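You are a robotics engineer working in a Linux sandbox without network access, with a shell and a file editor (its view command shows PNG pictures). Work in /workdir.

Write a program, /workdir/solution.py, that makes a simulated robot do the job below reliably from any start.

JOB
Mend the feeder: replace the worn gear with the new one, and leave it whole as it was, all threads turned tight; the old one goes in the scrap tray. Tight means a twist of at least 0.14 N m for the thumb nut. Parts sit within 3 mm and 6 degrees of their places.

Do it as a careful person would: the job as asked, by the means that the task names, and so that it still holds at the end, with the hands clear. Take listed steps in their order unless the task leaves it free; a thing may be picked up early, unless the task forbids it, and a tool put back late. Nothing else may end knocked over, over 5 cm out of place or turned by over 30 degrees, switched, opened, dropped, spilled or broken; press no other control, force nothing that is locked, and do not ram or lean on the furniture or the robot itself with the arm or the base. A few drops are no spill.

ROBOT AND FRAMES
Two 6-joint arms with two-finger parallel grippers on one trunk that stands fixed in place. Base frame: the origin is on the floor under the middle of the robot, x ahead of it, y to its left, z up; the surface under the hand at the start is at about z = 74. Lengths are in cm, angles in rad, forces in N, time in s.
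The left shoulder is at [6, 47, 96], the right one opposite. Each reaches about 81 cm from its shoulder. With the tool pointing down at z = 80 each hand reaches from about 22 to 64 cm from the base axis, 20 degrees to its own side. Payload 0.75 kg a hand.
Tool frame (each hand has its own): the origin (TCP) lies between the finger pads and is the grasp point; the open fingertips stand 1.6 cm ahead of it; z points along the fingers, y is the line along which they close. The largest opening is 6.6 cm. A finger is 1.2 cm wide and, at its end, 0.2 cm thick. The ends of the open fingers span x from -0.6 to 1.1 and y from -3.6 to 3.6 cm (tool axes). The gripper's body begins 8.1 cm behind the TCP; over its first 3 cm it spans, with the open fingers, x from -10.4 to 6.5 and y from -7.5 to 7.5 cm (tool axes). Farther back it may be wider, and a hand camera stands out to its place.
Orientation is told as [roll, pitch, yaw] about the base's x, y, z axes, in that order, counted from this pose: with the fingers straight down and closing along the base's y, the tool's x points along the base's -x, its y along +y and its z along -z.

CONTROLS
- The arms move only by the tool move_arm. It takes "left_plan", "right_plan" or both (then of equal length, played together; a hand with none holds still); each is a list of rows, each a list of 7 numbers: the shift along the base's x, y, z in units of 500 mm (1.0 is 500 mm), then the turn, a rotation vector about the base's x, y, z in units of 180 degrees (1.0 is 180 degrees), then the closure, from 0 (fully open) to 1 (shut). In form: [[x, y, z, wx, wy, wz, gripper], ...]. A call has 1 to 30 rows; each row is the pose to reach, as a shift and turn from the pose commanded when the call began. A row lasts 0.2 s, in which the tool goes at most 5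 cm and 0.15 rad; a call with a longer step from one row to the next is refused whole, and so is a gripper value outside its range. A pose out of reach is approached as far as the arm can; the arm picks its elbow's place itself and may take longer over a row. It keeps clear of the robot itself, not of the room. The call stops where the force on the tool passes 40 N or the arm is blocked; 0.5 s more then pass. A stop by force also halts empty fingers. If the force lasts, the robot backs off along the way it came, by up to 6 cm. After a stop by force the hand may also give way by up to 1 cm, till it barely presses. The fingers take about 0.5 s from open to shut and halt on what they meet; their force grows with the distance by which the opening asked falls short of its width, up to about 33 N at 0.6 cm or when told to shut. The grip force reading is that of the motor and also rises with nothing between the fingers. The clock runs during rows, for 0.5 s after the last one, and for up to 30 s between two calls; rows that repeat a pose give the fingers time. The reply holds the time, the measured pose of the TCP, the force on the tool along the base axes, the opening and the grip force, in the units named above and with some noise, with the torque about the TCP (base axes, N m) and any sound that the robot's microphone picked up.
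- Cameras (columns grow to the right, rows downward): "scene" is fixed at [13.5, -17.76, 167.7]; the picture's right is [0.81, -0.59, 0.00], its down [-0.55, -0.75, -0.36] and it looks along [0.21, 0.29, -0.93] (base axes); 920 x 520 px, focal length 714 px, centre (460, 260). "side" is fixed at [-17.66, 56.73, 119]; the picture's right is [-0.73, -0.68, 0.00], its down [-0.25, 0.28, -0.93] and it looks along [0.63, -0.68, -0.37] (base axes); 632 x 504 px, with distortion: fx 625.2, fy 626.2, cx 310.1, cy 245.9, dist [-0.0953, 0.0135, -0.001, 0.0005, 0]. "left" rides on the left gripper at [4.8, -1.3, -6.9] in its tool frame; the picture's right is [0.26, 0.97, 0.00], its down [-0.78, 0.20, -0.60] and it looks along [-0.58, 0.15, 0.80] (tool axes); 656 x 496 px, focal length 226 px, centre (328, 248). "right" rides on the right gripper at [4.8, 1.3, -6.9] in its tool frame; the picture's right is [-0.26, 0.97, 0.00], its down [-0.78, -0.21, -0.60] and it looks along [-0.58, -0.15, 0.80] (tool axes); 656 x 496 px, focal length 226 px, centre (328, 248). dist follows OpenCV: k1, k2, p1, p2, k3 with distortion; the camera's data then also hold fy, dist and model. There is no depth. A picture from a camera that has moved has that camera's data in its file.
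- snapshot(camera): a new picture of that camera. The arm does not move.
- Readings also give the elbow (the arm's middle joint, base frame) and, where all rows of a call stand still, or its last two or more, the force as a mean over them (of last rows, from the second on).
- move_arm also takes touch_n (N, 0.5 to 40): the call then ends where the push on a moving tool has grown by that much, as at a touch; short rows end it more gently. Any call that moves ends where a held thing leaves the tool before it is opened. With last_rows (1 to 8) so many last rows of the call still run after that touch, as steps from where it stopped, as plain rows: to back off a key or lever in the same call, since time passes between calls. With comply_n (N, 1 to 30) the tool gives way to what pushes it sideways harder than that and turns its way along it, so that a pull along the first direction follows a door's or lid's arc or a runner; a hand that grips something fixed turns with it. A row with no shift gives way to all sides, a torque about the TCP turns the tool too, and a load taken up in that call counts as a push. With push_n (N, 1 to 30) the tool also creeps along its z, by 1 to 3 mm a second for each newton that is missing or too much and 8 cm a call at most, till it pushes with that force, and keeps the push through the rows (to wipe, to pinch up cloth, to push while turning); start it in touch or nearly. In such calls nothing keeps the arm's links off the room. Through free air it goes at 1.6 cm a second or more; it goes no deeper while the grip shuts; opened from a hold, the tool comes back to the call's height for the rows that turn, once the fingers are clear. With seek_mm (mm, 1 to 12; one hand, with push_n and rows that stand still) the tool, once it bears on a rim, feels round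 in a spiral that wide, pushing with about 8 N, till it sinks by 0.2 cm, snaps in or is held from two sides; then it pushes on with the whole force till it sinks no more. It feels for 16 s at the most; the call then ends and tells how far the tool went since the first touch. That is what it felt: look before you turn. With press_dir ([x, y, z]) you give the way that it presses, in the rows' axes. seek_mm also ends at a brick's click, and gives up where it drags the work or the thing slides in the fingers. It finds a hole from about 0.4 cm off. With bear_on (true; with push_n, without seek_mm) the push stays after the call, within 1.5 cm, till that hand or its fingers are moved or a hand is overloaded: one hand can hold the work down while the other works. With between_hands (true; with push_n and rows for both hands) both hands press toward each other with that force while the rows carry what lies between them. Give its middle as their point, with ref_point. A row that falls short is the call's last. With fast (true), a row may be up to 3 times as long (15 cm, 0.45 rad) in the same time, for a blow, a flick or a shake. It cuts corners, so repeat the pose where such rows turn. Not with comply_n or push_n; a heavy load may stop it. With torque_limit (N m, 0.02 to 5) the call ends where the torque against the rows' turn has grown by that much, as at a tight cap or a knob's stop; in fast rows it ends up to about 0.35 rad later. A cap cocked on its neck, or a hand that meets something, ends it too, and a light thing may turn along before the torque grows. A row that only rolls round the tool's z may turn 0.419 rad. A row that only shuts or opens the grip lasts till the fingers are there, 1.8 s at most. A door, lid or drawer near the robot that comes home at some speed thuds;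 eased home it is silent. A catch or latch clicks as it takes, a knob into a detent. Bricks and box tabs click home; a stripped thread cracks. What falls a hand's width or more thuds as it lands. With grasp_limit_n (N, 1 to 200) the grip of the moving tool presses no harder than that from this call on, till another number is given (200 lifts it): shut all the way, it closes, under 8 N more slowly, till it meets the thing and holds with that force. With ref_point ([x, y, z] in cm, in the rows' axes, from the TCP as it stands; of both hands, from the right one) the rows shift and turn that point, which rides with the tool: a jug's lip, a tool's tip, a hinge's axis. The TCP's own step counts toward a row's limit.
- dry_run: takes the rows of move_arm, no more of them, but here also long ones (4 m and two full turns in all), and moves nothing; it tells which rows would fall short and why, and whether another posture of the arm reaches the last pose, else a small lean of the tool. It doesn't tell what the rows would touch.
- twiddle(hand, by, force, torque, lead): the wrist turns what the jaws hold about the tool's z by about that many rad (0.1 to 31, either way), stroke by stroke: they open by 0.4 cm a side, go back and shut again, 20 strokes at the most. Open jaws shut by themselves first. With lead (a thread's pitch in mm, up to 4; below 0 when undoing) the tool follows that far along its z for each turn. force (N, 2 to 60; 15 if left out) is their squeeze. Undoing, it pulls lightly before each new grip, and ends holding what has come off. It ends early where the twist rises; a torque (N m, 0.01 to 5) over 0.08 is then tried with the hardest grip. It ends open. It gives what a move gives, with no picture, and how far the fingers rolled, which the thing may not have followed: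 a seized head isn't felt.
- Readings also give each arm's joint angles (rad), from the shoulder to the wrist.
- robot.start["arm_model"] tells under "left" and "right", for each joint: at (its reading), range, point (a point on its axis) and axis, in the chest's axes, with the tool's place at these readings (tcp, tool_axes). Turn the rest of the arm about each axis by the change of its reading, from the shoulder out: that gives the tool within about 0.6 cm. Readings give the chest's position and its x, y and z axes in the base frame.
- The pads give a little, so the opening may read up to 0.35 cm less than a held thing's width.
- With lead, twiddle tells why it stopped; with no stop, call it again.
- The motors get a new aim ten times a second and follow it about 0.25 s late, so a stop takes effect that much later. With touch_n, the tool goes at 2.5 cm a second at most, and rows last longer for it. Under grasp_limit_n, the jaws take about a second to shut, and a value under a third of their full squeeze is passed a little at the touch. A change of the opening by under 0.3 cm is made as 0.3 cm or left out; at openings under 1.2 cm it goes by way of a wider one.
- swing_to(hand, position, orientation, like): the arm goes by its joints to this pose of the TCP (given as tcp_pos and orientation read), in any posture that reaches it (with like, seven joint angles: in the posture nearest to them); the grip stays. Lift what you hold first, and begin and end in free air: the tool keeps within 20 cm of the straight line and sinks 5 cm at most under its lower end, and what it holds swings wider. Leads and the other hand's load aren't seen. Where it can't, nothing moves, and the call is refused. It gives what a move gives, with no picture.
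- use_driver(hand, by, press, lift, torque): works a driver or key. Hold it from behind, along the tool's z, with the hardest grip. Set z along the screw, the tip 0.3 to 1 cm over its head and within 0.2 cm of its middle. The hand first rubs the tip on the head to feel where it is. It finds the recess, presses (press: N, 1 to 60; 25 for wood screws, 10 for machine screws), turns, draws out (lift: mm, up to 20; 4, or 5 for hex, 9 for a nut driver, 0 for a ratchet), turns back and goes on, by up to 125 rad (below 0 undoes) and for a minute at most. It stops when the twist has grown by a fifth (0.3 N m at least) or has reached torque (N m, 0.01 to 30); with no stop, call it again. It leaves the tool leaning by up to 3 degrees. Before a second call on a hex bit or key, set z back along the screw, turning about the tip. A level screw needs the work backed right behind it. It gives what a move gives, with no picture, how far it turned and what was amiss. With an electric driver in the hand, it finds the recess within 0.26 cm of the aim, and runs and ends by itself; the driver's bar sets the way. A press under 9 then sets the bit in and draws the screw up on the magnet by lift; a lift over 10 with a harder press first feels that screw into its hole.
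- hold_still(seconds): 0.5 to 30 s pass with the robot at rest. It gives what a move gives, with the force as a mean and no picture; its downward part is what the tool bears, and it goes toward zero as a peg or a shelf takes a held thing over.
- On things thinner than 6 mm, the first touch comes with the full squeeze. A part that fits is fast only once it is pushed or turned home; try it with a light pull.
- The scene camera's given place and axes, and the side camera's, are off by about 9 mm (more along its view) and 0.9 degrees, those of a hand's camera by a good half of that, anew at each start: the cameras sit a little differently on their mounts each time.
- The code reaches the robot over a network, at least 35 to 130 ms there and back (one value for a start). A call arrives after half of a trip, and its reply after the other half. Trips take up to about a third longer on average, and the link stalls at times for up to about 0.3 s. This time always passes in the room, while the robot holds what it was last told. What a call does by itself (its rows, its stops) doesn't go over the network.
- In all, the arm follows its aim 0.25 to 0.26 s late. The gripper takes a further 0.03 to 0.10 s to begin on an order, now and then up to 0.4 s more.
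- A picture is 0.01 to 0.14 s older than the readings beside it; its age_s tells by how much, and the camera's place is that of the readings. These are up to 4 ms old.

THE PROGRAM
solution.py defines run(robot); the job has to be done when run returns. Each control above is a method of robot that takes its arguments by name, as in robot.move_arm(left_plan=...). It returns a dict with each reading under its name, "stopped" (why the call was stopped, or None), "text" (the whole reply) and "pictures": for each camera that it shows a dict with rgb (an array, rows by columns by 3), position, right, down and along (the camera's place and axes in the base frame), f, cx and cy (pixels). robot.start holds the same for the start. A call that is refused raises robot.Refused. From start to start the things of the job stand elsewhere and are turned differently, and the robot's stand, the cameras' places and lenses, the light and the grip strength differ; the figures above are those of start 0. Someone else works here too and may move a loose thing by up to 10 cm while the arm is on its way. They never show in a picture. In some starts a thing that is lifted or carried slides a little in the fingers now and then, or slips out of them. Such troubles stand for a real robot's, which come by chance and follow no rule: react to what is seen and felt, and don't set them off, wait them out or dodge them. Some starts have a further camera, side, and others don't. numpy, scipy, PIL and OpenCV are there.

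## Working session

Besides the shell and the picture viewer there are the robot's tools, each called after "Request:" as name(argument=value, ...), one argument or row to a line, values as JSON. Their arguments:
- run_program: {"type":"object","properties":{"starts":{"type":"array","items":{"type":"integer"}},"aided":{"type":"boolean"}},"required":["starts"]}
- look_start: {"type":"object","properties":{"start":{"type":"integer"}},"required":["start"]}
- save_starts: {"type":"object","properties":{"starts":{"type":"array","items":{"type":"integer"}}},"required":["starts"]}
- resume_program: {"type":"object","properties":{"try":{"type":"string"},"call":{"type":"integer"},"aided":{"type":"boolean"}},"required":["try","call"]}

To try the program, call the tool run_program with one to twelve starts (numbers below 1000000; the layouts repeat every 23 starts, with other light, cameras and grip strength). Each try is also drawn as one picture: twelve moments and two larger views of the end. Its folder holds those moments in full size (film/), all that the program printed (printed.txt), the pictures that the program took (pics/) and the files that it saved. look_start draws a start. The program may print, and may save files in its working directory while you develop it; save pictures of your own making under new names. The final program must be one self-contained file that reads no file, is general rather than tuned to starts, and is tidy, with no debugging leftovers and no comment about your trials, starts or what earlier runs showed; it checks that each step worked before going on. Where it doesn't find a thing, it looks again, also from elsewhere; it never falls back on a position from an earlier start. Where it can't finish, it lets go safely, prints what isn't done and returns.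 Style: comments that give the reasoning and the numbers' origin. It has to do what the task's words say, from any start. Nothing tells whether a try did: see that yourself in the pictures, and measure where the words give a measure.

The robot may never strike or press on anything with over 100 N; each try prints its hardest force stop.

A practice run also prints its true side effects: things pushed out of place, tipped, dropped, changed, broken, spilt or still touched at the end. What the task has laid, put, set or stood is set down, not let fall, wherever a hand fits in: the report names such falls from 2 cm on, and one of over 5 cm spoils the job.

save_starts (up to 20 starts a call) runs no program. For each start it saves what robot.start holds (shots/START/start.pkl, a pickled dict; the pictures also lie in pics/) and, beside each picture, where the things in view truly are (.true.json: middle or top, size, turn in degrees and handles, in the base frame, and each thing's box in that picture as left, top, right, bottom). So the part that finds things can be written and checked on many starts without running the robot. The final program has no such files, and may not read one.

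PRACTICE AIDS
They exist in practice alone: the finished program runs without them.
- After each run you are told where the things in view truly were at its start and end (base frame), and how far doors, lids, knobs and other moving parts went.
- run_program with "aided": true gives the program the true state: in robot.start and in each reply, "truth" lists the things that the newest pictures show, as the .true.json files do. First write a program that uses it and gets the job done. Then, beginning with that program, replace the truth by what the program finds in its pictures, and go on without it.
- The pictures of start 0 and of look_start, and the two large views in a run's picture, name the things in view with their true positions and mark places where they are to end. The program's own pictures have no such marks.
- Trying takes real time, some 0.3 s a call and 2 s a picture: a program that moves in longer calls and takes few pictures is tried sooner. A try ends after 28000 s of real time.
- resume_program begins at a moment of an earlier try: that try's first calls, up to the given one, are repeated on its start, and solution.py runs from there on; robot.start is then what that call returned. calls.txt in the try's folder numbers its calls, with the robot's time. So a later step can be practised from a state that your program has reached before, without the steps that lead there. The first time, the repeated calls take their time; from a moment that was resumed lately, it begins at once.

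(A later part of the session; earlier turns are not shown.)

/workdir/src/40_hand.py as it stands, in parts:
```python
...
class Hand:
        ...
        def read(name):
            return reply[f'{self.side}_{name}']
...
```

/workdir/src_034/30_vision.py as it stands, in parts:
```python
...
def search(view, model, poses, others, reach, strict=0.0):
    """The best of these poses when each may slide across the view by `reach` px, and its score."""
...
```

```bash
cd /workdir && sed -n 296,445p src/50_job.py; cat src/00_dbg.py
```

```text
                return
            if name not in ('worn', 'new') or abs(hand.width - TEETH) > 0.2:
                break
            hand.set_opening(PARTS[name].opening)
        raise Mishap(f'the fingers have no proper hold of the {title(name)}')

    def hold(self, hand, name, place):
        """Note that the part has come into the hand; the pads have set it square between them.

        A round part has no turn of its own: it is given the one that it would have on the feeder.
        """
        grip, middle = hand.pose.inv() @ place, middle_of(MODEL[name])
        axis = grip.R[:, 2] * ([1, 0, 1] if abs(grip.R[1, 2]) < 0.7 else [0, 1, 0])
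        R = grip.R if name == 'cover' else TOOL_DOWN @ turn(UP * np.pi / 2)
        R = turn_onto(R[:, 2], axis) @ R
        hand.held, hand.grip, hand.held_width = name, Pose(grip @ middle * [1, 0, 1] - R @ middle, R), hand.width
        self.forget(name)
        self.last_seen.pop(name, None)
        self.tried = []

    def reach_for(self, hand, name, tool):
        """Come down to just over a mounted part, looking on the way."""
        hand.set_opening(PARTS[name].opening)
        self.approach(hand, tool, 3.2)
        hand.swing(hand.command)
        self.see(hand)
        hand.slide(tool.shifted(UP * 1.6), 0.5)
        self.see(hand)

    def take_off(self, hand, name):
        place = self.seat(name)
        if name == 'nut':
            self.unscrew(hand)
        else:
            tool = self.grasp(name, place.p, self.across)
            self.reach_for(hand, name, tool)
            self.close_on(hand, name, tool)
            self.hold(hand, name, place)
        # Push fits let go at up to 25 N; the arm stops at 40.
        if not hand.rise(PARTS[name].entry + 0.8 - hand.height, limit=35):
            self.let_go(hand)
            self.mounted.append(name)
            raise Mishap(f'the {title(name)} does not come off')

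    def grasps(self, name):
        """The ways to take a loose part. A fallen one is taken by its middle, across its axis or by its ends."""
        place, pads = self.loose[name], [PAD, 0, TIP]
        yaws = self.across + np.arange(24) * np.pi / 12
        if not self.fallen(name):
            yaws = place.yaw + np.array([-1, 1]) * np.pi / 2 if name == 'cover' else yaws
            tools = [self.grasp(name, place.p, yaw) for yaw in yaws]
            return [tool.turned(turn(tool.R[:, 1] * pitch * DEG), pads) for tool in tools for pitch in (0, -20, 20)]
        yaws = yaws if place.tilt > 170 * DEG else place.yaw + np.arange(4) * np.pi / 2
        middle, tools = place @ (middle_of(MODEL[name]) + 0.2 * UP), []
        for yaw in yaws:
            for pitch in np.linspace(-LEAN, LEAN, 9):
                tool = pointing_down(middle, yaw) @ Pose(R=turn([0, pitch, 0])) @ Pose([-PAD, 0, 0.45 - TIP])
                tips = (tool @ fingers(0)[0].points)[:, 2].min() - lowest(name, place)
                tools.append(tool.shifted(UP * max(0.25 - tips, 0)))
        return tools

    def pick_up(self, hand, name):
        """Take a loose part, if possible just as it was laid down, so that it keeps its turn.

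        It is looked at twice on the way down. If it lies otherwise than thought, the hand stays empty for a new plan.
        """
        place = self.loose[name]
        plan = self.stance(hand, self.grasps(name), name, self.laid_with.get(name, self.across), place.R[:, 2])
        hand.set_opening(self.opening(name))
        self.approach(hand, plan, 3.8)
        hand.swing(hand.command)
        for reach, height in ((45, 1.8), (15, 0)):
            self.spot(hand, self.see(hand), name, reach)
            if angle_between(self.loose[name].R[:, 2], place.R[:, 2]) > 15 * DEG:
                self.tried.pop()
                return
            tool = self.loose[name] @ place.inv() @ plan
            if height:
                if length((tool.p - hand.pose.p)[:2]) > 1.0:
                    hand.travel(tool.shifted(UP * 3.5))
                hand.slide(tool.shifted(UP * height), 0.5)
        self.close_on(hand, name, tool)
        self.hold(hand, name, self.loose[name])
        hand.rise(0.8)

    # ---- putting

    def let_go(self, hand):
        """Open where the hand is, and draw the fingers straight up off the part. Returns where that is left."""
        name, place = hand.held, hand.pose @ hand.grip
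        hand.relax()
        hand.held = None
        hand.set_opening(PARTS[name].opening)
        STATE(hand, 'open')  #dbg
        hand.rise(1.2)
        hand.travel(hand.pose.shifted(UP * 2.2))
        return place

    def set_down(self, hand, tool):
        """Lower the load till the bench or the tray bears it."""
        name = hand.held
        hand.slide(tool.shifted(UP * 0.6), 0.5)
        if hand.slide(tool.shifted(-1.2 * UP)) or hand.height > hand.height_at(tool) + 0.7:
            self.blocked.append(tool @ hand.grip.p)
            raise Mishap(f'the {title(name)} did not meet the ground where it should')
        level = lowest(name, tool @ hand.grip)
        place = self.let_go(hand)
        self.loose[name] = upright([*(place @ middle_of(MODEL[name]))[:2], level], place.yaw)
        self.last_seen[name], self.laid_with[name] = place.p, tool.yaw
        self.spot(hand, self.see(hand), name, 45)

    @staticmethod
    def laying(hand, spot, yaw, lean):
        """The tool's pose with its load on a spot, as upright as a lean of the tool up to this makes it."""
        axis = hand.grip.R[:, 2]
        pitch = np.clip(np.arctan2(axis[0], 1e-3 - axis[2]), -lean, lean)
        R = pointing_down(spot, yaw).R @ turn([0, pitch, 0]) @ hand.grip.R
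        return Pose(spot) @ grounded(hand.held, R) @ hand.grip.inv()

    def free_spots(self, name, reachers):
        """Places on the bench for a part, the best first.

        It should have 3.5 cm of room for the fingers, lie within 56 cm of these hands' shoulders so that
        they needn't lean, keep off the bench's rim and the trunk, and be near the feeder but not behind it.
        """
        grid = Bench.GRID[::4, ::4].reshape(-1, 3)
        room = self.bench.room[self.bench.cell(grid)]
        for other, at in self.loose.items():
            room = np.minimum(room, np.linalg.norm(grid - at.p, axis=1) - radius_of(MODEL[other]))
        for place in self.blocked:
            room = np.minimum(room, np.linalg.norm(grid - place, axis=1) - 2)
        room = room - radius_of(MODEL[name])
        far = np.max([np.linalg.norm((grid - hand.shoulder)[:, :2], axis=1) for hand in reachers], axis=0)
        cost = (8 * np.maximum(3.5 - room, 0) + 1e3 * (room < 0.5) + 4 * np.maximum(far - 56, 0)
                + 2 * np.maximum(7 - self.bench.inland[self.bench.cell(grid)], 0)
                + 10 * np.maximum(TRUNK + 3.5 - grid[:, 0], 0)
                + np.linalg.norm(grid - self.feeder.p, axis=1) + np.maximum(grid[:, 0] - self.feeder.p[0], 0))
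        return grid[np.argsort(cost)]

    def lay_aside(self, hand, reachers):
        """Lay the load on bare bench, where these hands can take it again.

        A fallen part was taken with the tool leaning one way and is laid with it leaning the other. So it
        drops onto its foot, or from its head onto its side; for that case there must be room to do this again.
        """
        name, twice = hand.held, hand.grip.tilt < 115 * DEG
        spots = self.free_spots(name, reachers)
        spots = spots[:240:4] if hand.holds_fallen else spots[:40]
        square_first = sorted(range(-150, 181, 30), key=lambda angle: (angle % 90 > 0, abs(angle)))
        wishes = ((2.0, LEAN, twice), (0.7, LEAN, twice), (0.7, LEAN, False), (0.7, 0.7 * LEAN, False))
import pickle as _pk, numpy as _np
_np.set_printoptions(precision=2, suppress=True, linewidth=200)
_LOGF = open('log.txt', 'w') if __name__ != '__main__' and not globals().get('OFFLINE') else None
def LOG(*a):
    s = ' '.join(f'{x:.2f}' if isinstance(x, (float, _np.floating)) else str(x) for x in a)
    if _LOGF: _LOGF.write(s + '\n'); _LOGF.flush()
    else: print(s)
_N = [0]; _J = {}
NAMES = dict(wheel='feed wheel', nut='thumb nut', cover='feeder cover', worn='worn gear', new='new gear', tray='scrap tray')
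def TRUE(rep, name):
    for t in rep.get('truth', []):
        if t['name'] == name: return t
def KEEP(tag, view, hand=None, **kw):
    _N[0] += 1; job = _J['job']
    d = dict(jpg=cv2.imencode('.png', view.rgb.astype('u1'))[1], f=view.f, centre=view.centre, cam=(view.pose.p, view.pose.R), truth=_J.get('truth'))
    if getattr(job, 'feeder', None) is not None:
        d.update(F=(job.feeder.p, job.feeder.R), on=list(job.mounted), loose={k: (v.p, v.R) for k, v in job.loose.items()})
    if hand is not None:
        d.update(side=hand.side, tool=(hand.pose.p, hand.pose.R), width=hand.width, held=hand.held, q=hand.q, error=hand.error,
                 grip=None if hand.grip is None else (hand.grip.p, hand.grip.R))
    for k, v in kw.items(): d[k] = (v.p, v.R) if hasattr(v, 'R') else v
    _pk.dump(d, open(f'k{_N[0]:03d}_{tag}.pkl', 'wb'))
    LOG(f'PIC k{_N[0]:03d}_{tag}')
def TRUTH(name, pose):
    t = TRUE(dict(truth=_J.get('truth') or []), NAMES[name]); job = _J['job']
    if t and 'centre' in t and 'F0' in _J:
        h = dict(wheel=.8, nut=.69, cover=.4, worn=.99, new=.99)[name]
        c = _np.array(t['centre']) - _J['F0']
        LOG('      TRUE', name, c - [0, 0, h], 'est-true', pose @ [0, 0, h] - job.feeder.p - c, 'yaw', t['yaw'], 'tilt', t['tilt'], 'est tilt', pose.tilt / DEG)
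class SPY:
    def __init__(self, robot):
        self.robot, self.start, self.Refused, self.n = robot, robot.start, robot.Refused, 0
        t = TRUE(robot.start, 'feed wheel')
        if t: _J['F0'] = _np.array([round(t['centre'][0]), round(t['centre'][1]), 74.0])
    def __getattr__(self, name):
        def call(**kw):
            r = getattr(self.robot, name)(**kw); self.n += 1; _J['n'] = self.n
            if name == 'snapshot': _J['truth'] = r.get('truth')
            return r
        return call
def NOTE(hand, reply):
    x = [l for l in reply['text'].split('\n') if l.strip() and not l.startswith(('left', 'right', 'chest', 'time', 'stops so far'))]
    if x or reply['stopped']: LOG('NOTE', _J.get('n'), hand.side, reply['stopped'], x)
def STATE(hand, tag, goal=None):
    P = hand.pose @ hand.grip if hand.held else hand.pose @ Pose([0, 0, TIP], TOOL_DOWN)
    LOG(tag, f"#{_J.get('n')}", 'p', P.p - _J['job'].feeder.p, 'off', '' if goal is None else (P.p - goal @ hand.point)[:2], 'lean', (P.R[:2, 2] / DEG).round(1), f'B {hand.bearing:.1f}', 'F', hand.force[:2].round().astype(int),
        'tw', hand.twist, 'w', hand.width, 'q2', hand.q[2], 'lead', ((hand.command - hand.q) * 1000).round().astype(int))
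def FAULT(name):
    return _J.get('fault', {}).get(name, _np.zeros(3))
def CALLER(hand):
    import sys
    f = sys._getframe(2)
    return f"{f.f_locals.get('name') or hand.held or ''}_{f.f_code.co_name}"
```

```bash
cd /workdir && cat src/20_models.py src/30_vision.py
```

```text
# ---------------------------------------------------------------- the things
# Sizes are in cm, measured in close pictures. Each body has its origin in the middle of its foot.
# The feeder's origin is on its shaft; the stud for the nut is on its -y side.

BENCH = 74.0
FLOOR = 0.4     # of the tray and of the dish, over the bench
POST = 3.3      # from the shaft to the two posts that bear the cover
TIP = 1.6       # the fingertips stand this far ahead of the TCP

FRAME = [Solid('blue', box(3.2, 3.2, (0, 2.1), 0.27)),
         Solid('blue', box(1.17, 5.41, (0, 0.41))),
         Solid('motor', box(2.0, 2.0, (2.1, 4.4), 0.2), sharp=False),
         Solid('red', box(2.285, 4.185, (4.4, 4.99), 0.125)),
         Solid('red', lathe([(0.56, 5), (0.56, 7.19)], y=POST, sides=16)),
         Solid('red', lathe([(0.56, 5), (0.56, 7.19)], y=-POST, sides=16)),
         Solid('lever', box((-4.49, 1.5), (2.06, 2.64), (5.15, 5.5))),
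         Solid('idler', lathe([(0.65, 5.2), (0.65, 6.3)], y=1.9, sides=12), sharp=False),
         Solid('tube', box((1.2, 3.6), (0.7, 1.5), (5.0, 5.9)), sharp=False),
         Solid('steel', lathe([(0.25, 5.0), (0.25, 9.15), (0.1, 9.45)], sides=12), sharp=False),
         Solid('steel', lathe([(0.24, 7.2), (0.24, 8.77), (0.1, 8.97)], y=-POST, sides=12), sharp=False),
         Solid('steel', lathe([(0.24, 7.2), (0.24, 7.7), (0.1, 7.9)], y=POST, sides=12), sharp=False)]

MODEL = dict(
    wheel=[Solid('white', lathe([(1.55, 0), (1.55, 0.9)])),
           Solid('white', lathe([(1.46, 0.9), (1.46, 1.42), (1.28, 1.6)])), Ring(1.46, 1.42),
           Ring(1.53, 0, lobes=0.07, looks=-1)] + 3 * [Ring(0.29, 0, looks=-1)],    # the bore tells most
    nut=[Solid('metal', lathe([(0.65, 0), (0.65, 0.42)])),
         Solid('metal', lathe([(1.06, 0.42), (1.06, 1.4)])), Ring(0.345, 1.4), Ring(1.015, 1.4, lobes=0.05),
         Ring(0.345, 0, looks=-1), Ring(0.63, 0, looks=-1), Ring(1.015, 0.42, lobes=0.05, looks=-1)],
    cover=[Solid('yellow', box(1.7, 4.2, (0, 0.8)))] + [Ring(0.295, 0.8, y) for y in (-POST, 0, POST)],
    worn=[Solid('iron', lathe([(1.015, 0), (1.015, 0.88)])), Solid('iron', lathe([(0.795, 0.88), (0.795, 1.98)]))],
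    new=[Solid('brass', lathe([(1.0, 0.05), (1.0, 0.88)])),
         Solid('brass', lathe([(0.795, 0.88), (0.795, 1.95), (0.765, 2.0)])), Ring(0.344, 2.0), Ring(0.765, 2.0),
         Ring(0.344, 0, looks=-1)],
    tray=[Solid('red', box(5, 5, (0, FLOOR)))]
    + [Solid('red', box((4.6, 5), 5, (0, 2.2)) @ turn(UP * k * np.pi / 2)) for k in range(4)])

# seat: where the part's foot belongs on the feeder. entry: the tip of the pin that it goes on.
# rests: the height at which it lies when merely put on. tips: the fingertips' height over its foot.
# width: what the fingers read on it. opening: room for them round it, short of the feeder's pieces.
Part = namedtuple('Part', 'title seat entry rests tips width opening')
PARTS = dict(wheel=Part('feed wheel', (0, 0, 8.4), 9.45, 8.5, 0.3, 3.07, 4.4),
             nut=Part('thumb nut', (0, -POST, 8.0), 8.97, 8.5, 0.5, 2.05, 3.2),
             cover=Part('cover', (0, 0, 7.2), 9.45, 7.2, 0.15, 3.32, 4.8),
             worn=Part('worn gear', (0, 0, 5.0), 9.45, 5.0, 1.3, 1.48, 2.6),
             new=Part('new gear', (0, 0, 5.0), 9.45, 5.0, 1.3, 1.48, 2.8))


def solids(model):
    return [piece for piece in model if isinstance(piece, Solid)]


def middle_of(model):
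    return np.mean([piece.points.mean(0) for piece in solids(model)], axis=0)


def radius_of(model):
    return np.linalg.norm(model[0].points[:, :2], axis=1).max()


# The tilts, in degrees, at which a fallen part can rest. A gear lies on its teeth or sinks 13 degrees onto its hub.
FALLEN = dict(wheel=(90, 180), nut=(90, 180), worn=(96, 180), new=(96, 180))


# Log brightness of the grey parts against the bench's, in scene pictures, with 0.15 or so to spare.
SHADES = dict(wheel=(0.05, np.inf), nut=(-0.7, np.inf), worn=(-np.inf, -0.35))


def lowest(name, pose):
    return min((pose @ piece.points)[:, 2].min() for piece in solids(MODEL[name]))


def grounded(name, R):
    """A part in this attitude that touches the ground, with its middle over the origin."""
    return Pose(-R @ middle_of(MODEL[name]) * [1, 1, 0] - UP * lowest(name, Pose(R=R)), R)


def resting(name, tilt, heading):
    return grounded(name, turn(UP * heading) @ turn([0, tilt, 0]))


def fingers(opening):
    """Both fingers in the tool frame: the wedge at each tip, and the bulge behind it."""
    h, pieces = opening / 2, []
    for side in (1, -1):
        tip = [(x, h + y, TIP) for x in (-0.164, 0.825) for y in (0.002, 0.169)]
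        back = [(-1.068, h + 0.245, -1), (1.52, h + 0.169, -1), (1.349, h + 1.303, -1), (-1.068, h + 1.303, -1)]
        rest = back + [(x, h + y, -5) for x in (-2.5, 2.4) for y in (0.3, 3.6)] + [(1.8, h + 3.0, -2.6)]
        pieces += [Solid('finger', np.array(tip + back) * [1, side, 1]),
                   Solid('finger', np.array(rest) * [1, side, 1], sharp=False)]
    return pieces


def gripper_points(opening):
    """Points on what may strike things: the fingers' backs, the camera, and the gripper body's face."""
    points = [(x, y, -8.1) for x in np.linspace(-10.4, 6.5, 12) for y in np.linspace(-7.5, 7.5, 11)]
    points += [(x, y, -5.4) for x in (3, 5, 7) for y in np.linspace(-3.3, 3.3, 5)]
    for back in np.linspace(0, 7, 11):
        y = opening / 2 + np.interp(back, [0, 2.6, 4.2, 6.6], [0.17, 1.3, 3.0, 3.6])
        points += [(0.3 + x * (0.5 + 0.3 * back), side * y, TIP - back) for x in (-1, 0, 1) for side in (-1, 1)]
    return np.array(points)


# ---------------------------------------------------------------- pictures

def ramp(value, zero, one):
    return np.clip((value - zero) / (one - zero), 0, 1)


def tint(rgb):
    """Blueness, greenness and log brightness: shade changes only the last."""
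    r, g, b = np.moveaxis(rgb, -1, 0)
    total = r + g + b + 1
    return np.stack([(b - r) / total, (2 * g - r - b) / total, np.log(total)], -1)


class View:
    """A picture, and where its camera is believed to be (axes: right, down, along).

    `slopes` are its colour gradients; `colours` tell from 0 to 1 how much a pixel looks like each
    stuff that has a colour of its own. Each ramp spans the gap between that stuff's colour ratios and
    those of the bench and the other stuffs. Grey and white things are known by their edges alone.
    """

    def __init__(self, picture):
        self.rgb = np.asarray(picture['rgb'], np.float32)
        self.f, self.centre = picture['f'], np.array([picture['cx'], picture['cy']]) - 0.5
        axes = np.array([picture['right'], picture['down'], picture['along']], float).T
        self.pose = Pose(picture['position'], Rotation.from_matrix(axes).as_matrix())
        self.size = np.array(self.rgb.shape[1::-1])
        self.smooth = cv2.GaussianBlur(self.rgb, (0, 0), 1.0)
        self.slopes = [cv2.Sobel(self.smooth, -1, *way, ksize=1, scale=0.5) for way in ((1, 0), (0, 1))]
        r, g, b = np.moveaxis(self.smooth, -1, 0)
        total = r + g + b + 20
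        self.colours = dict(
            yellow=ramp((g - b) / total, 0.03, 0.10) * ramp(g / (r + 1), 0.55, 0.68),
            red=ramp((r - g) / total, 0.08, 0.20) * ramp(g / (r + 1), 0.66, 0.52),
            blue=ramp((b - r) / total, 0.17, 0.28),
            brass=ramp((r - b) / total, 0.05, 0.14) * ramp(g / (r + 1), 0.45, 0.58),
            finger=ramp(self.smooth.max(-1), 85, 50))

    def project(self, points):
        q = self.pose.inv() @ points
        return self.centre + self.f * q[..., :2] / np.maximum(q[..., 2:], 0.5)

    def rays(self, pixels):
        xy = (np.asarray(pixels) - self.centre) / self.f
        return np.concatenate([xy, np.ones_like(xy[..., :1])], -1) @ self.pose.R.T

    def onto_level(self, point, z):
        """Where the line of sight through a point has this height."""
        ray = point - self.pose.p
        return self.pose.p + ray * (z - self.pose.p[2]) / min(ray[2], -1e-3)

    def inside(self, pixels, margin=5):
        return ((pixels > margin) & (pixels < self.size - 1 - margin)).all(-1)

    def covered(self, bodies):
        """The pixels that these bodies take up, and two more all round."""
        mask = np.zeros(self.rgb.shape[:2], np.uint8)
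        for model, pose in bodies:
            for piece in solids(model):
                if piece.points[:, 2].max() > FLOOR or piece.stuff == 'finger':
                    corners = self.project(pose @ piece.points).round().astype(np.int32)
                    cv2.fillConvexPoly(mask, cv2.convexHull(corners), 1)
        return cv2.dilate(mask, np.ones((5, 5))) > 0

    def without(self, bodies):
        """The same view, with the edges and colours of these bodies wiped out."""
        return self.only(~self.covered(bodies))

    def changed_since(self, earlier):
        """The same view with only what has changed. Grain makes up to 7 levels, the arms' shadows some more."""
        gain = np.median(self.smooth / (earlier.smooth + 1), axis=(0, 1))
        changed = np.linalg.norm(self.smooth - gain * earlier.smooth, axis=2) > 25
        patches = cv2.erode(changed.astype(np.uint8), np.ones((3, 3)))      # thinner ones are edges that have crept
        return self.only(cv2.dilate(patches, np.ones((7, 7))) > 0)

    def only(self, keep):
        view = copy.copy(self)
        view.slopes = [slope * keep[..., None] for slope in self.slopes]
        view.colours = {stuff: colour * keep for stuff, colour in self.colours.items()}
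        return view


class Outline:
    """The points of a body's outline that a view shows, with their normals in the picture.

    The outline of a convex piece is the hull of its projected corners. A point counts where
    the piece is the nearest thing just inside the line and other stuff lies just outside it.
    `others` are (model, pose) of whatever may hide the body or stand behind it. A `fine` outline
    has its points 3 px apart, not 5; from close by it shows the nut's lobes, and leaves out its
    flank, which is a mirror.
    """

    def __init__(self, view, model, pose, others=(), fine=True):
        own = solids(model)
        scene = [(piece, pose) for piece in own] + [(piece, at) for other, at in others for piece in solids(other)]
        stuffs = np.array([piece.stuff for piece, _ in scene] + ['air'])
        scale = view.f / length(pose.p - view.pose.p)
        facing = unit(pose.inv() @ view.pose.p)[2]
        step, close = 3.0 if fine else 5.0, fine and scale > 13 and abs(facing) > 0.5
        found = [self.of_solid(view, piece, pose, step, k) for k, piece in enumerate(own)
                 if piece.sharp and not (close and piece.stuff == 'metal')]
        found += [self.of_ring(view, piece, pose, max(10, int(2 * np.pi * piece.radius * scale / step)), close)
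                  for piece in model
                  if isinstance(piece, Ring) and piece.radius * scale > 3 and piece.looks * facing > 0.2]
        owner, points, normals = (np.concatenate(column) for column in zip(*found))
        pixels = view.project(pose @ points)
        rays = view.rays(np.concatenate([pixels + s * normals for s in (-1.6, -0.3, 0.3, 1.6)]))
        depth = np.array([piece.entry(at.inv() @ view.pose.p, rays @ at.R) for piece, at in scene])
        nearest = depth.min(0).reshape(4, -1)
        first = np.where(np.isfinite(nearest), depth.argmin(0).reshape(4, -1), -1)
        edge = ((stuffs[first[0]] == stuffs[owner]) & (first[1] == owner) & (stuffs[first[2]] == stuffs[first[3]])
                & (stuffs[first[2]] != stuffs[owner]) & (stuffs[first[2]] != 'finger'))
        own_depth = (view.pose.inv() @ (pose @ points))[:, 2]
        ring = (owner < 0) & (first[1] < len(own)) & (nearest.min(0) > own_depth - 0.25)
        keep = np.where(owner < 0, ring, edge) & view.inside(pixels)
        self.points, self.pixels, self.normals = points[keep], pixels[keep], normals[keep]
        self.stuff = np.where(owner < 0, 'ring', stuffs[owner])[keep]

    @staticmethod
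    def of_solid(view, solid, pose, step, index):
        corners = view.project(pose @ solid.points)
        a = cv2.convexHull(corners.astype(np.float32), returnPoints=False)[:, 0]
        b = np.roll(a, -1)
        sides = corners[b] - corners[a]
        lengths = np.linalg.norm(sides, axis=1) + 1e-9
        ends = np.r_[0, np.cumsum(lengths)]
        along = np.arange(step / 2, ends[-1], np.clip(step, ends[-1] / 400, ends[-1] / 16))
        k = np.searchsorted(ends, along, side='right') - 1
        share = ((along - ends[k]) / lengths[k])[:, None]
        normals = sides[k][:, ::-1] * [1, -1] / lengths[k, None]
        normals *= np.sign(((corners[a[k]] - corners.mean(0)) * normals).sum(1))[:, None]
        points = solid.points[a[k]] * (1 - share) + solid.points[b[k]] * share
        return np.full(len(k), index), points, normals

    @staticmethod
    def of_ring(view, ring, pose, count, lobed):
        points = ring.points(4 * count, lobed)
        pixels = view.project(pose @ points)
        tangents = np.roll(pixels, -1, 0) - np.roll(pixels, 1, 0)
        normals = tangents[:, ::-1] * [1, -1] / (np.linalg.norm(tangents, axis=1, keepdims=True) + 1e-9)
        normals *= np.sign(((pixels - pixels.mean(0)) * normals).sum(1))[:, None]
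        return np.full(count, -1), points[::4], normals[::4]

    def edges(self, view, reach):
        """The colour step nearest to each point along its normal: offset (px), and whether there is one."""
        s = np.arange(-reach - 1.5, reach + 1.51, 0.5)
        profile = 0
        for aside in (-1, 0, 1):
            at = self.pixels + aside * self.normals[:, ::-1] * [1, -1]
            at = (at[:, None] + s[:, None] * self.normals[:, None]).astype(np.float32)
            profile = profile + cv2.remap(view.rgb, at[..., 0], at[..., 1], cv2.INTER_CUBIC,
                                          borderMode=cv2.BORDER_REPLICATE) / 3
        step, s = np.linalg.norm(profile[:, 3:] - profile[:, :-3], axis=2), s[:-3] + 0.75
        peak = (step[:, 1:-1] >= step[:, :-2]) & (step[:, 1:-1] > step[:, 2:]) & (step[:, 1:-1] > 12)
        merit = peak * np.minimum(step[:, 1:-1], 60) * np.exp(-0.5 * (s[1:-1] / reach) ** 2)
        i, j = np.arange(len(step)), merit.argmax(1) + 1
        before, here, after = step[i, j - 1], step[i, j], step[i, j + 1]
        return s[j] + 0.25 * (before - after) / np.minimum(before - 2 * here + after, -1e-3), peak.any(1)

    def match(self, view, reach, outward=0.0, strict=0.0):
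        """How well the outline fits at each shift of up to `reach` px: colour steps across it, and the stuff's
        own colour inside but not outside. Edges of 14 levels a pixel count in full; if `strict`, those that
        cross the outline count against it, so that a busy surface scores no more than a plain one."""
        def around(image, pixel):
            return cv2.getRectSubPix(image, (2 * reach + 1,) * 2, tuple(pixel))

        def strength(slopes, way):
            slope = cv2.addWeighted(slopes[0], way[0], slopes[1], way[1], 0)
            return np.sqrt(np.einsum('ijk,ijk->ij', slope, slope)) / 14

        score = np.zeros((2 * reach + 1,) * 2)
        for pixel, normal, stuff in zip(self.pixels + outward * self.normals, self.normals, self.stuff):
            slopes = [around(slope, pixel) for slope in view.slopes]
            step = strength(slopes, normal)
            if strict:
                along = strength(slopes, normal[::-1] * [1, -1])
                step = (step - strict * along) / np.maximum(np.hypot(step, along), 1)
            step = np.minimum(step, 1)
            if stuff in view.colours:
                colour = view.colours[stuff]
                step = 0.4 * step + 0.6 * (around(colour, pixel - 2.2 * normal) - around(colour, pixel + 2.2 * normal))
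            score += step
        return score / max(len(self.pixels), 8)


def search(view, model, poses, others, reach, strict=0.0):
    """The best of these poses when each may slide across the view by `reach` px, and its score."""
    best = (-1.0, poses[0])
    for pose in poses:
        score = Outline(view, model, pose, others, fine=False).match(view, reach, strict=strict)
        v, u = np.unravel_index(score.argmax(), score.shape)
        if score[v, u] > best[0]:
            middle = pose @ middle_of(model)
            ray = view.rays(view.project(middle) + [u - reach, v - reach])
            swing = Pose(R=turn_onto(middle - view.pose.p, ray))
            best = (score[v, u], Pose(view.pose.p) @ swing @ Pose(-view.pose.p) @ pose)
    return best[1], best[0]


class Fit:
    """A body's pose, drawn onto the edges in a view by robust least squares.

    `expected` and `spread` (a twist's standard deviations, or their covariance) hold what the
    picture leaves open. `share` is the part of the outline that found an edge within a pixel,
    `weight` what the picture tells about the twist (an inverse covariance).
    """

    def __init__(self, view, model, start, expected, spread, others=(), reaches=(4, 3, 2, 1.5)):
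        spread = np.asarray(spread, float)
        prior = np.linalg.inv(spread if spread.ndim == 2 else np.diag(spread ** 2))
        self.pose, self.share, self.count, self.weight = start, 0.0, 0, np.zeros((6, 6))
        for reach in reaches:
            outline = Outline(view, model, self.pose, others)
            if len(outline.points) < 8:
                self.share = 0.0
                return
            offsets, there = outline.edges(view, reach)
            edges = outline.pixels + offsets[:, None] * outline.normals

            def misses(pose):
                return ((view.project(pose @ outline.points) - edges) * outline.normals).sum(1)

            for _ in range(4):
                miss = misses(self.pose)
                slope = np.array([misses(self.pose.plus(e)) - miss for e in 1e-4 * np.eye(6)]).T / 1e-4
                # Neighbouring points err alike, so each counts as good to one pixel only.
                weights = there / (1 + (miss / (0.4 * reach)) ** 2)
                self.weight = slope.T @ (weights[:, None] * slope)
                pull = slope.T @ (weights * miss) + prior @ self.pose.minus(expected)
                self.pose = self.pose.plus(-np.linalg.solve(self.weight + prior, pull))
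            good = there & (np.abs(misses(self.pose)) < 1.0)
            self.share, self.count = good.mean(), int(good.sum())


THERE = 1.0     # the merit of a part that is there is 1.1 or more; bare bench, dish or feeder give up to 0.95


def fit_part(view, name, starts, expected, spread, others):
    """The best fit of a part from these starts. Lobes are tried at three turns within their pitch.

    Its `merit`, 2 at best, adds to the share how clearly the edges run along the outline.
    """
    lobed = name == 'nut' or name == 'wheel' and expected.tilt > 1
    spins = [upright([0, 0, 0], angle * DEG) for angle in ((0, -10, 10) if lobed else (0,))]
    fit = max((Fit(view, MODEL[name], start @ spin, expected @ spin, spread, others)
               for start in starts for spin in spins), key=attrgetter('share'))
    outline = Outline(view, MODEL[name], fit.pose, others)
    fit.merit, fit.size = fit.share + outline.match(view, 0, strict=1).max(), len(outline.points)
    return fit


def make_out(view, name, expected, others, reach):
    """How a loose thing lies, near its expected place: its pose, and the merit of that.

    Of the ways in which it can lie, the one wins that is farthest beyond chance, which a short
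    outline is less easily. In a near tie it is taken to lie as expected.
    """
    model, middle, tries = MODEL[name], middle_of(MODEL[name]), []
    ground = Pose([*(expected @ middle)[:2], lowest(name, expected)])
    for tilt in (0, *FALLEN.get(name, ())):
        lying = 0 < tilt < 180
        spins = range(0, 360, 20) if lying else (0,) if name in FALLEN else range(-12, 13, 6)
        rests = [ground @ resting(name, tilt * DEG, expected.yaw + spin * DEG) for spin in spins]
        found = [(*search(view, model, [rest], others, reach, strict=1), rest) for rest in rests]
        for start, _, rest in sorted(found, key=itemgetter(1))[-4:]:
            rest = rest.shifted((start @ middle - rest @ middle) * [1, 1, 0])
            fit = fit_part(view, name, [start], rest, [2, 2, 0.1] + [0.1 if lying else 0.01] * 2 + [0.2], others)
            heading = np.arctan2(*fit.pose.R[1::-1, 2]) if lying else expected.yaw if name in FALLEN else fit.pose.yaw
            rest = resting(name, tilt * DEG, heading)
            evidence = np.sqrt(fit.size) * (fit.merit - 0.9) + 0.5 * (abs(tilt * DEG - expected.tilt) < 0.3)
            tries.append((evidence, rest.shifted(fit.pose @ middle - rest @ middle), fit.merit))
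            LOG('   way', name, tilt, heading / DEG, 0, fit.share, fit.size, fit.merit - fit.share, 0, 0, fit.pose @ middle, fit.pose.tilt / DEG)  #dbg
    return max(tries, key=itemgetter(0))[1:]


def scan(view, bench, model, rests, others):
    """Every place on the bench where a body may be lying in one of these poses, as (merit, pose).

    The bench is gone over in tiles small enough for the outline to stay alike. The merit is the
    outline's match, less half the match 5 px farther out, which is high only amid clutter.
    """
    wiped, middle, found = view.without(others), middle_of(model), []
    step = max(int((view.pose.p[2] - BENCH) / 8 / Bench.CELL), 1)
    for tile in Bench.GRID[::step, ::step][bench.outside[::step, ::step] < 0.7 * step * Bench.CELL]:
        if not view.inside(view.project(tile)):
            continue
        reach = int(0.6 * step * Bench.CELL * view.f / length(tile - view.pose.p)) + 2
        pose, score = search(wiped, model, [Pose(tile) @ rest for rest in rests], (), reach)
        rest = min(rests, key=lambda rest: length(pose.minus(rest)[3:]))
        pose = rest.shifted(view.onto_level(pose @ middle, BENCH + (rest @ middle)[2]) - rest @ middle)
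        if score > 0.4 and bench.top[bench.cell(pose.p)]:
            pose = Fit(view, model, pose, pose, [1, 1, 0.02, 0.005, 0.005, 0.2], others).pose
            outline = Outline(view, model, pose, others)
            merit = outline.match(wiped, 1).max() - 0.5 * max(outline.match(wiped, 0, outward=5).max(), 0)
            found.append((merit, pose))
    return found
```

```bash
cd /workdir && sed -n 280,302p src/50_job.py; cat dev/pm.py; cat dev/x_tip.py; cat dev/x_drop.py; ls runs/034_start2011/pics | tail -40; cat runs/034_start2011/printed.txt
```

```text
    @staticmethod
    def grasp(name, place, yaw, pad=PAD):
        return pointing_down(place + UP * (PARTS[name].tips + TIP), yaw) @ Pose([-pad, 0, 0])

    # ---- taking

    def close_on(self, hand, name, tool):
        """Go down round a part and shut the fingers. On a gear's teeth they are too low: it is taken by its hub."""
        if not hand.slide(tool) and hand.height > hand.height_at(tool) + 0.5:
            raise Mishap(f'the fingers came down on something at the {title(name)}')
        for higher in (0, 0.3):
            hand.settle(tool.shifted(UP * higher), 0.1)
            hand.set_opening(-1)
            STATE(hand, 'shut', tool)  #dbg
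            if abs(hand.width - PARTS[name].width) < 0.3 or self.fallen(name) and hand.width > 1.2:
                return
            if name not in ('worn', 'new') or abs(hand.width - TEETH) > 0.2:
                break
            hand.set_opening(PARTS[name].opening)
        raise Mishap(f'the fingers have no proper hold of the {title(name)}')

    def hold(self, hand, name, place):
"""pm.py out cols scale crop files: montage of plain pictures"""
import sys, os, cv2, numpy as np
out,cols,scale,crop=sys.argv[1],int(sys.argv[2]),float(sys.argv[3]),sys.argv[4]
ims=[]
for fn in sys.argv[5:]:
    im=cv2.imread(fn)
    if crop!='-' : x0,y0,x1,y1=map(int,crop.split(',')); im=im[y0:y1,x0:x1]
    im=cv2.resize(im,None,fx=scale,fy=scale,interpolation=cv2.INTER_CUBIC if scale>=1 else cv2.INTER_AREA)
    cv2.putText(im,os.path.basename(fn)[:-4],(4,14),0,0.5,(0,255,255),1); ims.append(im)
h,w=max(i.shape[0] for i in ims),max(i.shape[1] for i in ims)
ims=[np.pad(i,((0,h-i.shape[0]),(0,w-i.shape[1]),(0,0))) for i in ims]
while len(ims)%cols: ims.append(ims[0]*0)
cv2.imwrite(out,np.vstack([np.hstack(ims[i:i+cols]) for i in range(0,len(ims),cols)]))


def run(robot):
    """dev: tip each part over on purpose, and stand it up again"""
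    job = Job(robot)
    for hand in job.hands:
        hand.swing(hand.angles_for(job.parked(hand)))
    view = job.find_feeder()
    job.worker = hand = min(job.hands, key=lambda hand: length(job.seat('nut').p - hand.shoulder))
    for name in ('tray', 'new'):
        job.sight(name, view, job.bodies())

    def tilt(name):
        return TRUE(dict(truth=_J['truth']), NAMES[name])['tilt']

    def looks(name):
        for yaw in (0, 70, -120):
            at = job.loose[name] @ middle_of(MODEL[name])
            hand.set_opening(job.opening(name))
            tool = hand.leaned(pointing_down([*at[:2], BENCH + 5.5], job.across + yaw * DEG))[0]
            job.approach(hand, tool, 0)
            job.see(hand, name + '_look')

    real_grasps = Job.grasps
    for name in ('wheel', 'nut', 'cover', 'worn', 'new'):
        try:
            LOG('MOVE', name)
            job.move(name, 'bench')
            if name == 'cover':
                continue
            for up, goal in ((-1, 180), (1, 0)):
                _J['up'] = up
                for k in range(4):
                    if abs(tilt(name) - goal) < 10:
                        break
                    LOG('TURN', name, up, 'true tilt', tilt(name), f'#{_J["n"]}')
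                    if up < 0 and not job.fallen(name):
                        def grasps(self, name):
                            place = self.loose[name]
                            middle, tools = place @ (middle_of(MODEL[name]) + 0.2 * UP), []
                            for yaw in self.across + np.arange(24) * np.pi / 12:
                                for pitch in (-LEAN, LEAN):
                                    tool = pointing_down(middle, yaw) @ Pose(R=turn([0, pitch, 0])) @ Pose([-PAD, 0, 0.45 - TIP])
                                    tips = (tool @ fingers(0)[0].points)[:, 2].min() - lowest(name, place)
                                    tools.append(tool.shifted(UP * max(0.25 - tips, 0)))
                            return tools
                        Job.grasps, fallen = grasps, Job.fallen
                        Job.fallen = lambda self, name: True
                        try:
                            job.use(hand); job.pick_up(hand, name)
                        finally:
                            Job.grasps, Job.fallen = real_grasps, fallen
                    else:
                        job.use(hand); job.pick_up(hand, name)
                    job.lay_aside(hand, [hand])
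                    if up < 0:
                        looks(name)
                        job.survey()
                LOG('TURNED', name, up, 'true tilt', tilt(name))
        except (Mishap, Trouble, robot.Refused) as mishap:
            LOG('MISHAP', mishap, f'#{_J.get("n")}')
            _J['up'] = 1
            job.recover(name)
        _J['up'] = 1
    job.survey()


# dev: drop what is carried, now and then
_play, _drops, _rng = Hand.play, [], []
def _play_and_drop(self, rows, **options):
    if not _rng:
        _rng.append(np.random.default_rng(int(abs(self.robot.start['left_tcp_pos'][0] * 1e3 + self.robot.start['right_tcp_pos'][1] * 1e5))))
    rng = _rng[0]
    if self.held and len(rows) > 7 and not options and self.held not in _drops and rng.random() < 0.55 and length(rows[-1][:3]) > 0.1:
        k = int(rng.integers(3, len(rows) - 2))
        self.closure = max(0.0, 0.99 - (self.width + 1.2) / OPENING)
        rows = rows[:k] + [row[:6] + [self.closure] for row in rows[k:k + 3]]
        name, self.held = self.held, None
        _drops.append(name)
        _play(self, rows)
        self.relax()
        LOG('DROP', name, self.pose.p - _J['job'].feeder.p)
        raise Mishap(f'the {title(name)} was dropped')
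    return _play(self, rows, **options)
Hand.play = _play_and_drop
910_scene.json
910_scene.png
913_right.json
913_right.png
915_right.json
915_right.png
918_right.json
918_right.png
925_scene.json
925_scene.png
929_right.json
929_right.png
936_scene.json
936_scene.png
940_right.json
940_right.png
944_right.json
944_right.png
950_right.json
950_right.png
959_scene.json
959_scene.png
962_right.json
962_right.png
964_right.json
964_right.png
967_right.json
967_right.png
974_scene.json
974_scene.png
978_right.json
978_right.png
985_scene.json
985_scene.png
989_right.json
989_right.png
993_right.json
993_right.png
999_right.json
999_right.png
Trying again: the new gear slipped out of the fingers.
Trying again: the fingers came down on something at the new gear.
Trying again: the cover slipped out of the fingers.
Trying again: the thumb nut is not where it was.
Trying again: the thumb nut does not go on.
Trying again: the fingers have no proper hold of the thumb nut.
Trying again: the thumb nut is not where it was.
Trying again: the thumb nut is not where it was.
Trying again: the thumb nut is not to be seen.
Trying again: the thumb nut is not where it was.
Trying again: the thumb nut is not where it was.
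Trying again: the thumb nut is not where it was.
Trying again: the thumb nut is not to be seen.
Trying again: the thumb nut is not where it was.
Trying again: the fingers came down on something at the thumb nut.
Trying again: the thumb nut is not to be seen.
Trying again: the thumb nut is not where it was.
Trying again: the fingers came down on something at the thumb nut.
Not finished: all tries to put on the thumb nut have failed.
Not done: put on the thumb nut; fasten the thumb nut; put on the feed wheel; fasten the feed wheel
```

```bash
cd /workdir && P=runs/034_start2011/pics; ls $P/*_right.png | sed 's/.*\///' | tr '\n' ' '; python3 dev/pm.py v/n45.png 2 2 170,130,500,400 $P/605_right.png $P/619_right.png $P/625_right.png $P/641_right.png
```

```text
000_right.png 007_right.png 010_right.png 012_right.png 017_right.png 022_right.png 041_right.png 058_right.png 063_right.png 071_right.png 1010_right.png 1012_right.png 162_right.png 178_right.png 182_right.png 188_right.png 205_right.png 222_right.png 226_right.png 230_right.png 256_right.png 273_right.png 329_right.png 334_right.png 361_right.png 366_right.png 373_right.png 397_right.png 403_right.png 407_right.png 412_right.png 427_right.png 443_right.png 447_right.png 454_right.png 467_right.png 472_right.png 499_right.png 507_right.png 511_right.png 517_right.png 542_right.png 548_right.png 560_right.png 564_right.png 588_right.png 596_right.png 600_right.png 605_right.png 619_right.png 625_right.png 641_right.png 647_right.png 652_right.png 655_right.png 661_right.png 673_right.png 676_right.png 688_right.png 698_right.png 701_right.png 716_right.png 732_right.png 736_right.png 742_right.png 756_right.png 761_right.png 774_right.png 783_right.png 787_right.png 793_right.png 828_right.png 835_right.png 846_right.png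 850_right.png 860_right.png 862_right.png 865_right.png 877_right.png 881_right.png 892_right.png 903_right.png 913_right.png 915_right.png 918_right.png 929_right.png 940_right.png 944_right.png 950_right.png 962_right.png 964_right.png 967_right.png 978_right.png 989_right.png 993_right.png 999_right.png 
```

View /workdir/v/n45.png

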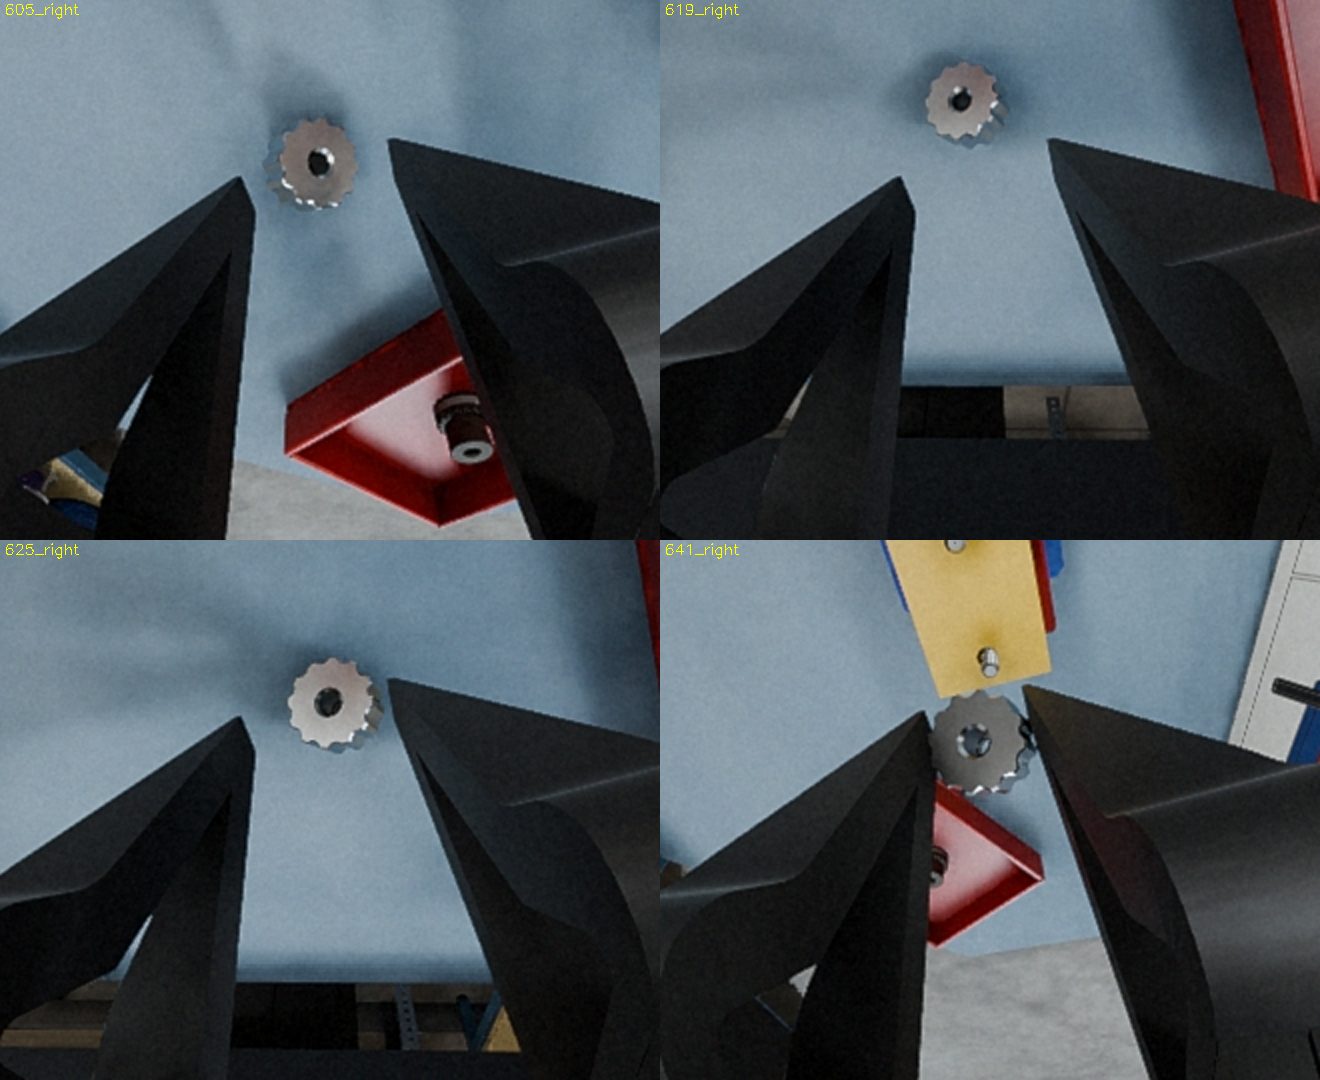

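```bash
cd /workdir && cat > dev/first.py <<'E'
import sys,glob,re
for run in sys.argv[1:]:
  for d in sorted(glob.glob(f'runs/{run}_start*')):
    try: L=open(d+'/log.txt').read().split('\n')
    except: continue
    i=[k for k,l in enumerate(L) if l.startswith('MOVE fasten nut')]
    if not i: continue
    und=[l for l in L if l.startswith('undone')]
    L=L[i[0]:]
    sh=[l for l in L if l.startswith('shut')]
    sc=[l.split() for l in L if l.startswith('  screw')]
    print(d[5:], 'undone',und[-1].split()[1], 'end',sc[-1][2], 'shut B',re.search(r'B (\S+)',sh[0])[1], 'z',re.search(r'p \[(.*?)\]',sh[0])[1].split()[2],'lead',re.search(r'lead \[(.*)\]',sh[0])[1].split()[1], '|', ' '.join(f'{s[-1]}({s[-3]})' for s in sc[:6]))
E
python3 dev/first.py 028 031 032 033 035 036
```

```text
028_start1055 undone 39.8 end 1.33 shut B -1.2 z 8.86 lead -35 | 8.85(-1.8) 8.84(-2.3) 8.83(-2.5) 8.83(-1.6) 8.82(-1.5) 8.82(-1.7)
028_start1056 undone 39.8 end 1.92 shut B 1.3 z 8.73 lead -15 | 8.71(4.5) 8.71(0.7) 8.71(2.0) 8.70(2.7) 8.68(4.1) 8.68(-0.7)
028_start1057 undone 39.8 end 1.93 shut B 2.4 z 8.84 lead -12 | 8.81(3.9) 8.79(6.7) 8.80(1.3) 8.78(4.1) 8.77(3.3) 8.76(2.4)
028_start1058 undone 39.8 end 1.94 shut B 4.4 z 9.01 lead -9 | 8.97(6.8) 8.99(7.9) 8.98(5.6) 8.94(5.6) 8.94(4.8) 8.91(2.9)
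028_start1059 undone 39.8 end 1.98 shut B -2.1 z 9.22 lead -29 | 9.22(-1.1) 9.23(-0.8) 9.28(0.4) 9.28(-1.6) 9.28(-0.7) 9.27(-1.1)
028_start1060 undone 39.8 end 1.73 shut B 2.9 z 8.94 lead -7 | 8.93(4.5) 8.91(4.8) 8.90(5.1) 8.89(3.2) 8.87(2.6) 8.86(3.0)
028_start1061 undone 39.8 end 1.92 shut B 2.9 z 8.8 lead -11 | 8.79(2.2) 8.77(2.1) 8.75(1.9) 8.74(1.9) 8.71(2.4) 8.70(1.2)
028_start1062 undone 39.8 end 1.60 shut B 1.9 z 8.88 lead -12 | 8.88(2.6) 8.86(2.5) 8.86(4.7) 8.82(3.7) 8.81(3.3) 8.82(1.7)
028_start1063 undone 39.8 end 1.76 shut B 0.3 z 9.31 lead -33 | 9.20(-0.2) 9.18(-1.8) 9.16(0.4) 9.15(1.8) 9.16(0.4) 9.16(-0.6)
028_start1064 undone 39.8 end 1.63 shut B -1.5 z 9.12 lead -38 | 9.09(-1.0) 9.10(1.2) 9.08(-0.8) 9.08(-1.2) 9.09(1.2) 9.07(-1.1)
028_start1065 undone 39.7 end 1.96 shut B 3.7 z 8.86 lead -13 | 8.85(4.0) 8.83(4.3) 8.82(2.7) 8.81(1.7) 8.80(2.5) 8.79(2.6)
028_start1066 undone 39.8 end 1.79 shut B 2.3 z 9.05 lead -15 | 9.03(3.1) 9.02(1.6) 9.00(5.1) 9.00(2.4) 9.02(2.8) 9.01(2.4)
031_start1078 undone 39.8 end 1.15 shut B -1.2 z 9.11 lead -33 | 9.10(-1.3) 9.09(-2.3) 9.09(-0.8) 9.10(-0.3) 9.09(0.6) 9.08(-0.1)
031_start1079 undone 39.8 end 2.04 shut B 2.7 z 8.96 lead -21 | 8.94(2.0) 8.92(2.7) 8.88(6.8) 8.85(2.7) 8.83(2.9) 8.83(1.7)
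031_start1080 undone 39.8 end 1.88 shut B 2.8 z 8.81 lead -13 | 8.79(3.2) 8.77(3.3) 8.76(3.5) 8.74(2.9) 8.69(2.7) 8.68(2.3)
031_start1081 undone 39.8 end 1.84 shut B 4.0 z 9.07 lead -9 | 9.05(6.0) 9.02(5.2) 9.01(5.9) 8.97(7.3) 8.97(4.0) 8.97(5.3)
031_start1082 undone 39.8 end 2.15 shut B 3.2 z 9.05 lead -10 | 9.02(5.8) 9.01(2.1) 8.94(3.0) 8.91(2.9) 8.90(1.4) 8.90(0.9)
031_start1083 undone 39.8 end 1.55 shut B 4.0 z 9.04 lead -6 | 9.05(4.6) 9.05(5.3) 9.03(4.6) 9.03(2.2) 8.99(2.4) 8.98(3.4)
031_start1084 undone 39.7 end 1.86 shut B 4.4 z 9.04 lead -9 | 9.02(4.9) 8.97(4.9) 8.97(6.8) 8.94(5.1) 8.95(2.0) 8.92(3.9)
031_start1085 undone 39.8 end 1.65 shut B 3.4 z 8.83 lead -17 | 8.82(6.2) 8.81(4.3) 8.79(5.1) 8.77(3.5) 8.75(0.7) 8.75(0.5)
031_start1086 undone 39.8 end 1.56 shut B 3.3 z 8.86 lead -9 | 8.85(2.4) 8.83(3.2) 8.81(3.8) 8.79(5.8) 8.78(3.9) 8.77(2.5)
031_start1087 undone 39.8 end 1.86 shut B 1.6 z 9.04 lead -13 | 9.00(3.0) 8.97(5.3) 8.94(6.2) 8.94(4.0) 8.92(3.2) 8.90(2.7)
031_start1088 undone 39.8 end 1.34 shut B 3.4 z 9.01 lead -11 | 9.00(3.0) 8.97(1.4) 8.96(1.4) 8.95(1.6) 8.93(3.5) 8.92(4.8)
031_start1089 undone 39.8 end 1.62 shut B 1.4 z 9.01 lead -17 | 8.96(3.6) 8.95(2.9) 8.93(2.6) 8.91(1.3) 8.90(1.7) 8.90(1.4)
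032_start1090 undone 39.7 end 1.88 shut B 3.4 z 8.81 lead -17 | 8.79(4.8) 8.77(5.1) 8.75(6.0) 8.75(4.0) 8.73(4.4) 8.70(2.1)
032_start1105 undone 39.8 end 1.23 shut B 2.0 z 9.06 lead -12 | 9.01(2.0) 9.00(3.8) 8.91(5.5) 8.86(0.9) 8.85(1.1) 8.86(3.4)
032_start1111 undone 39.7 end 1.87 shut B 2.9 z 9.05 lead -12 | 9.05(3.0) 9.02(6.7) 9.01(7.7) 8.99(3.7) 8.97(2.9) 8.98(0.7)
033_start1112 undone 39.8 end 2.01 shut B 3.2 z 8.78 lead -2 | 8.78(2.6) 8.77(-0.4) 8.77(1.1) 8.75(1.3) 8.72(3.2) 8.71(3.5)
033_start1113 undone 39.8 end 1.94 shut B 2.5 z 8.84 lead -7 | 8.82(2.1) 8.82(1.0) 8.82(1.3) 8.79(1.4) 8.79(1.0) 8.78(0.7)
```

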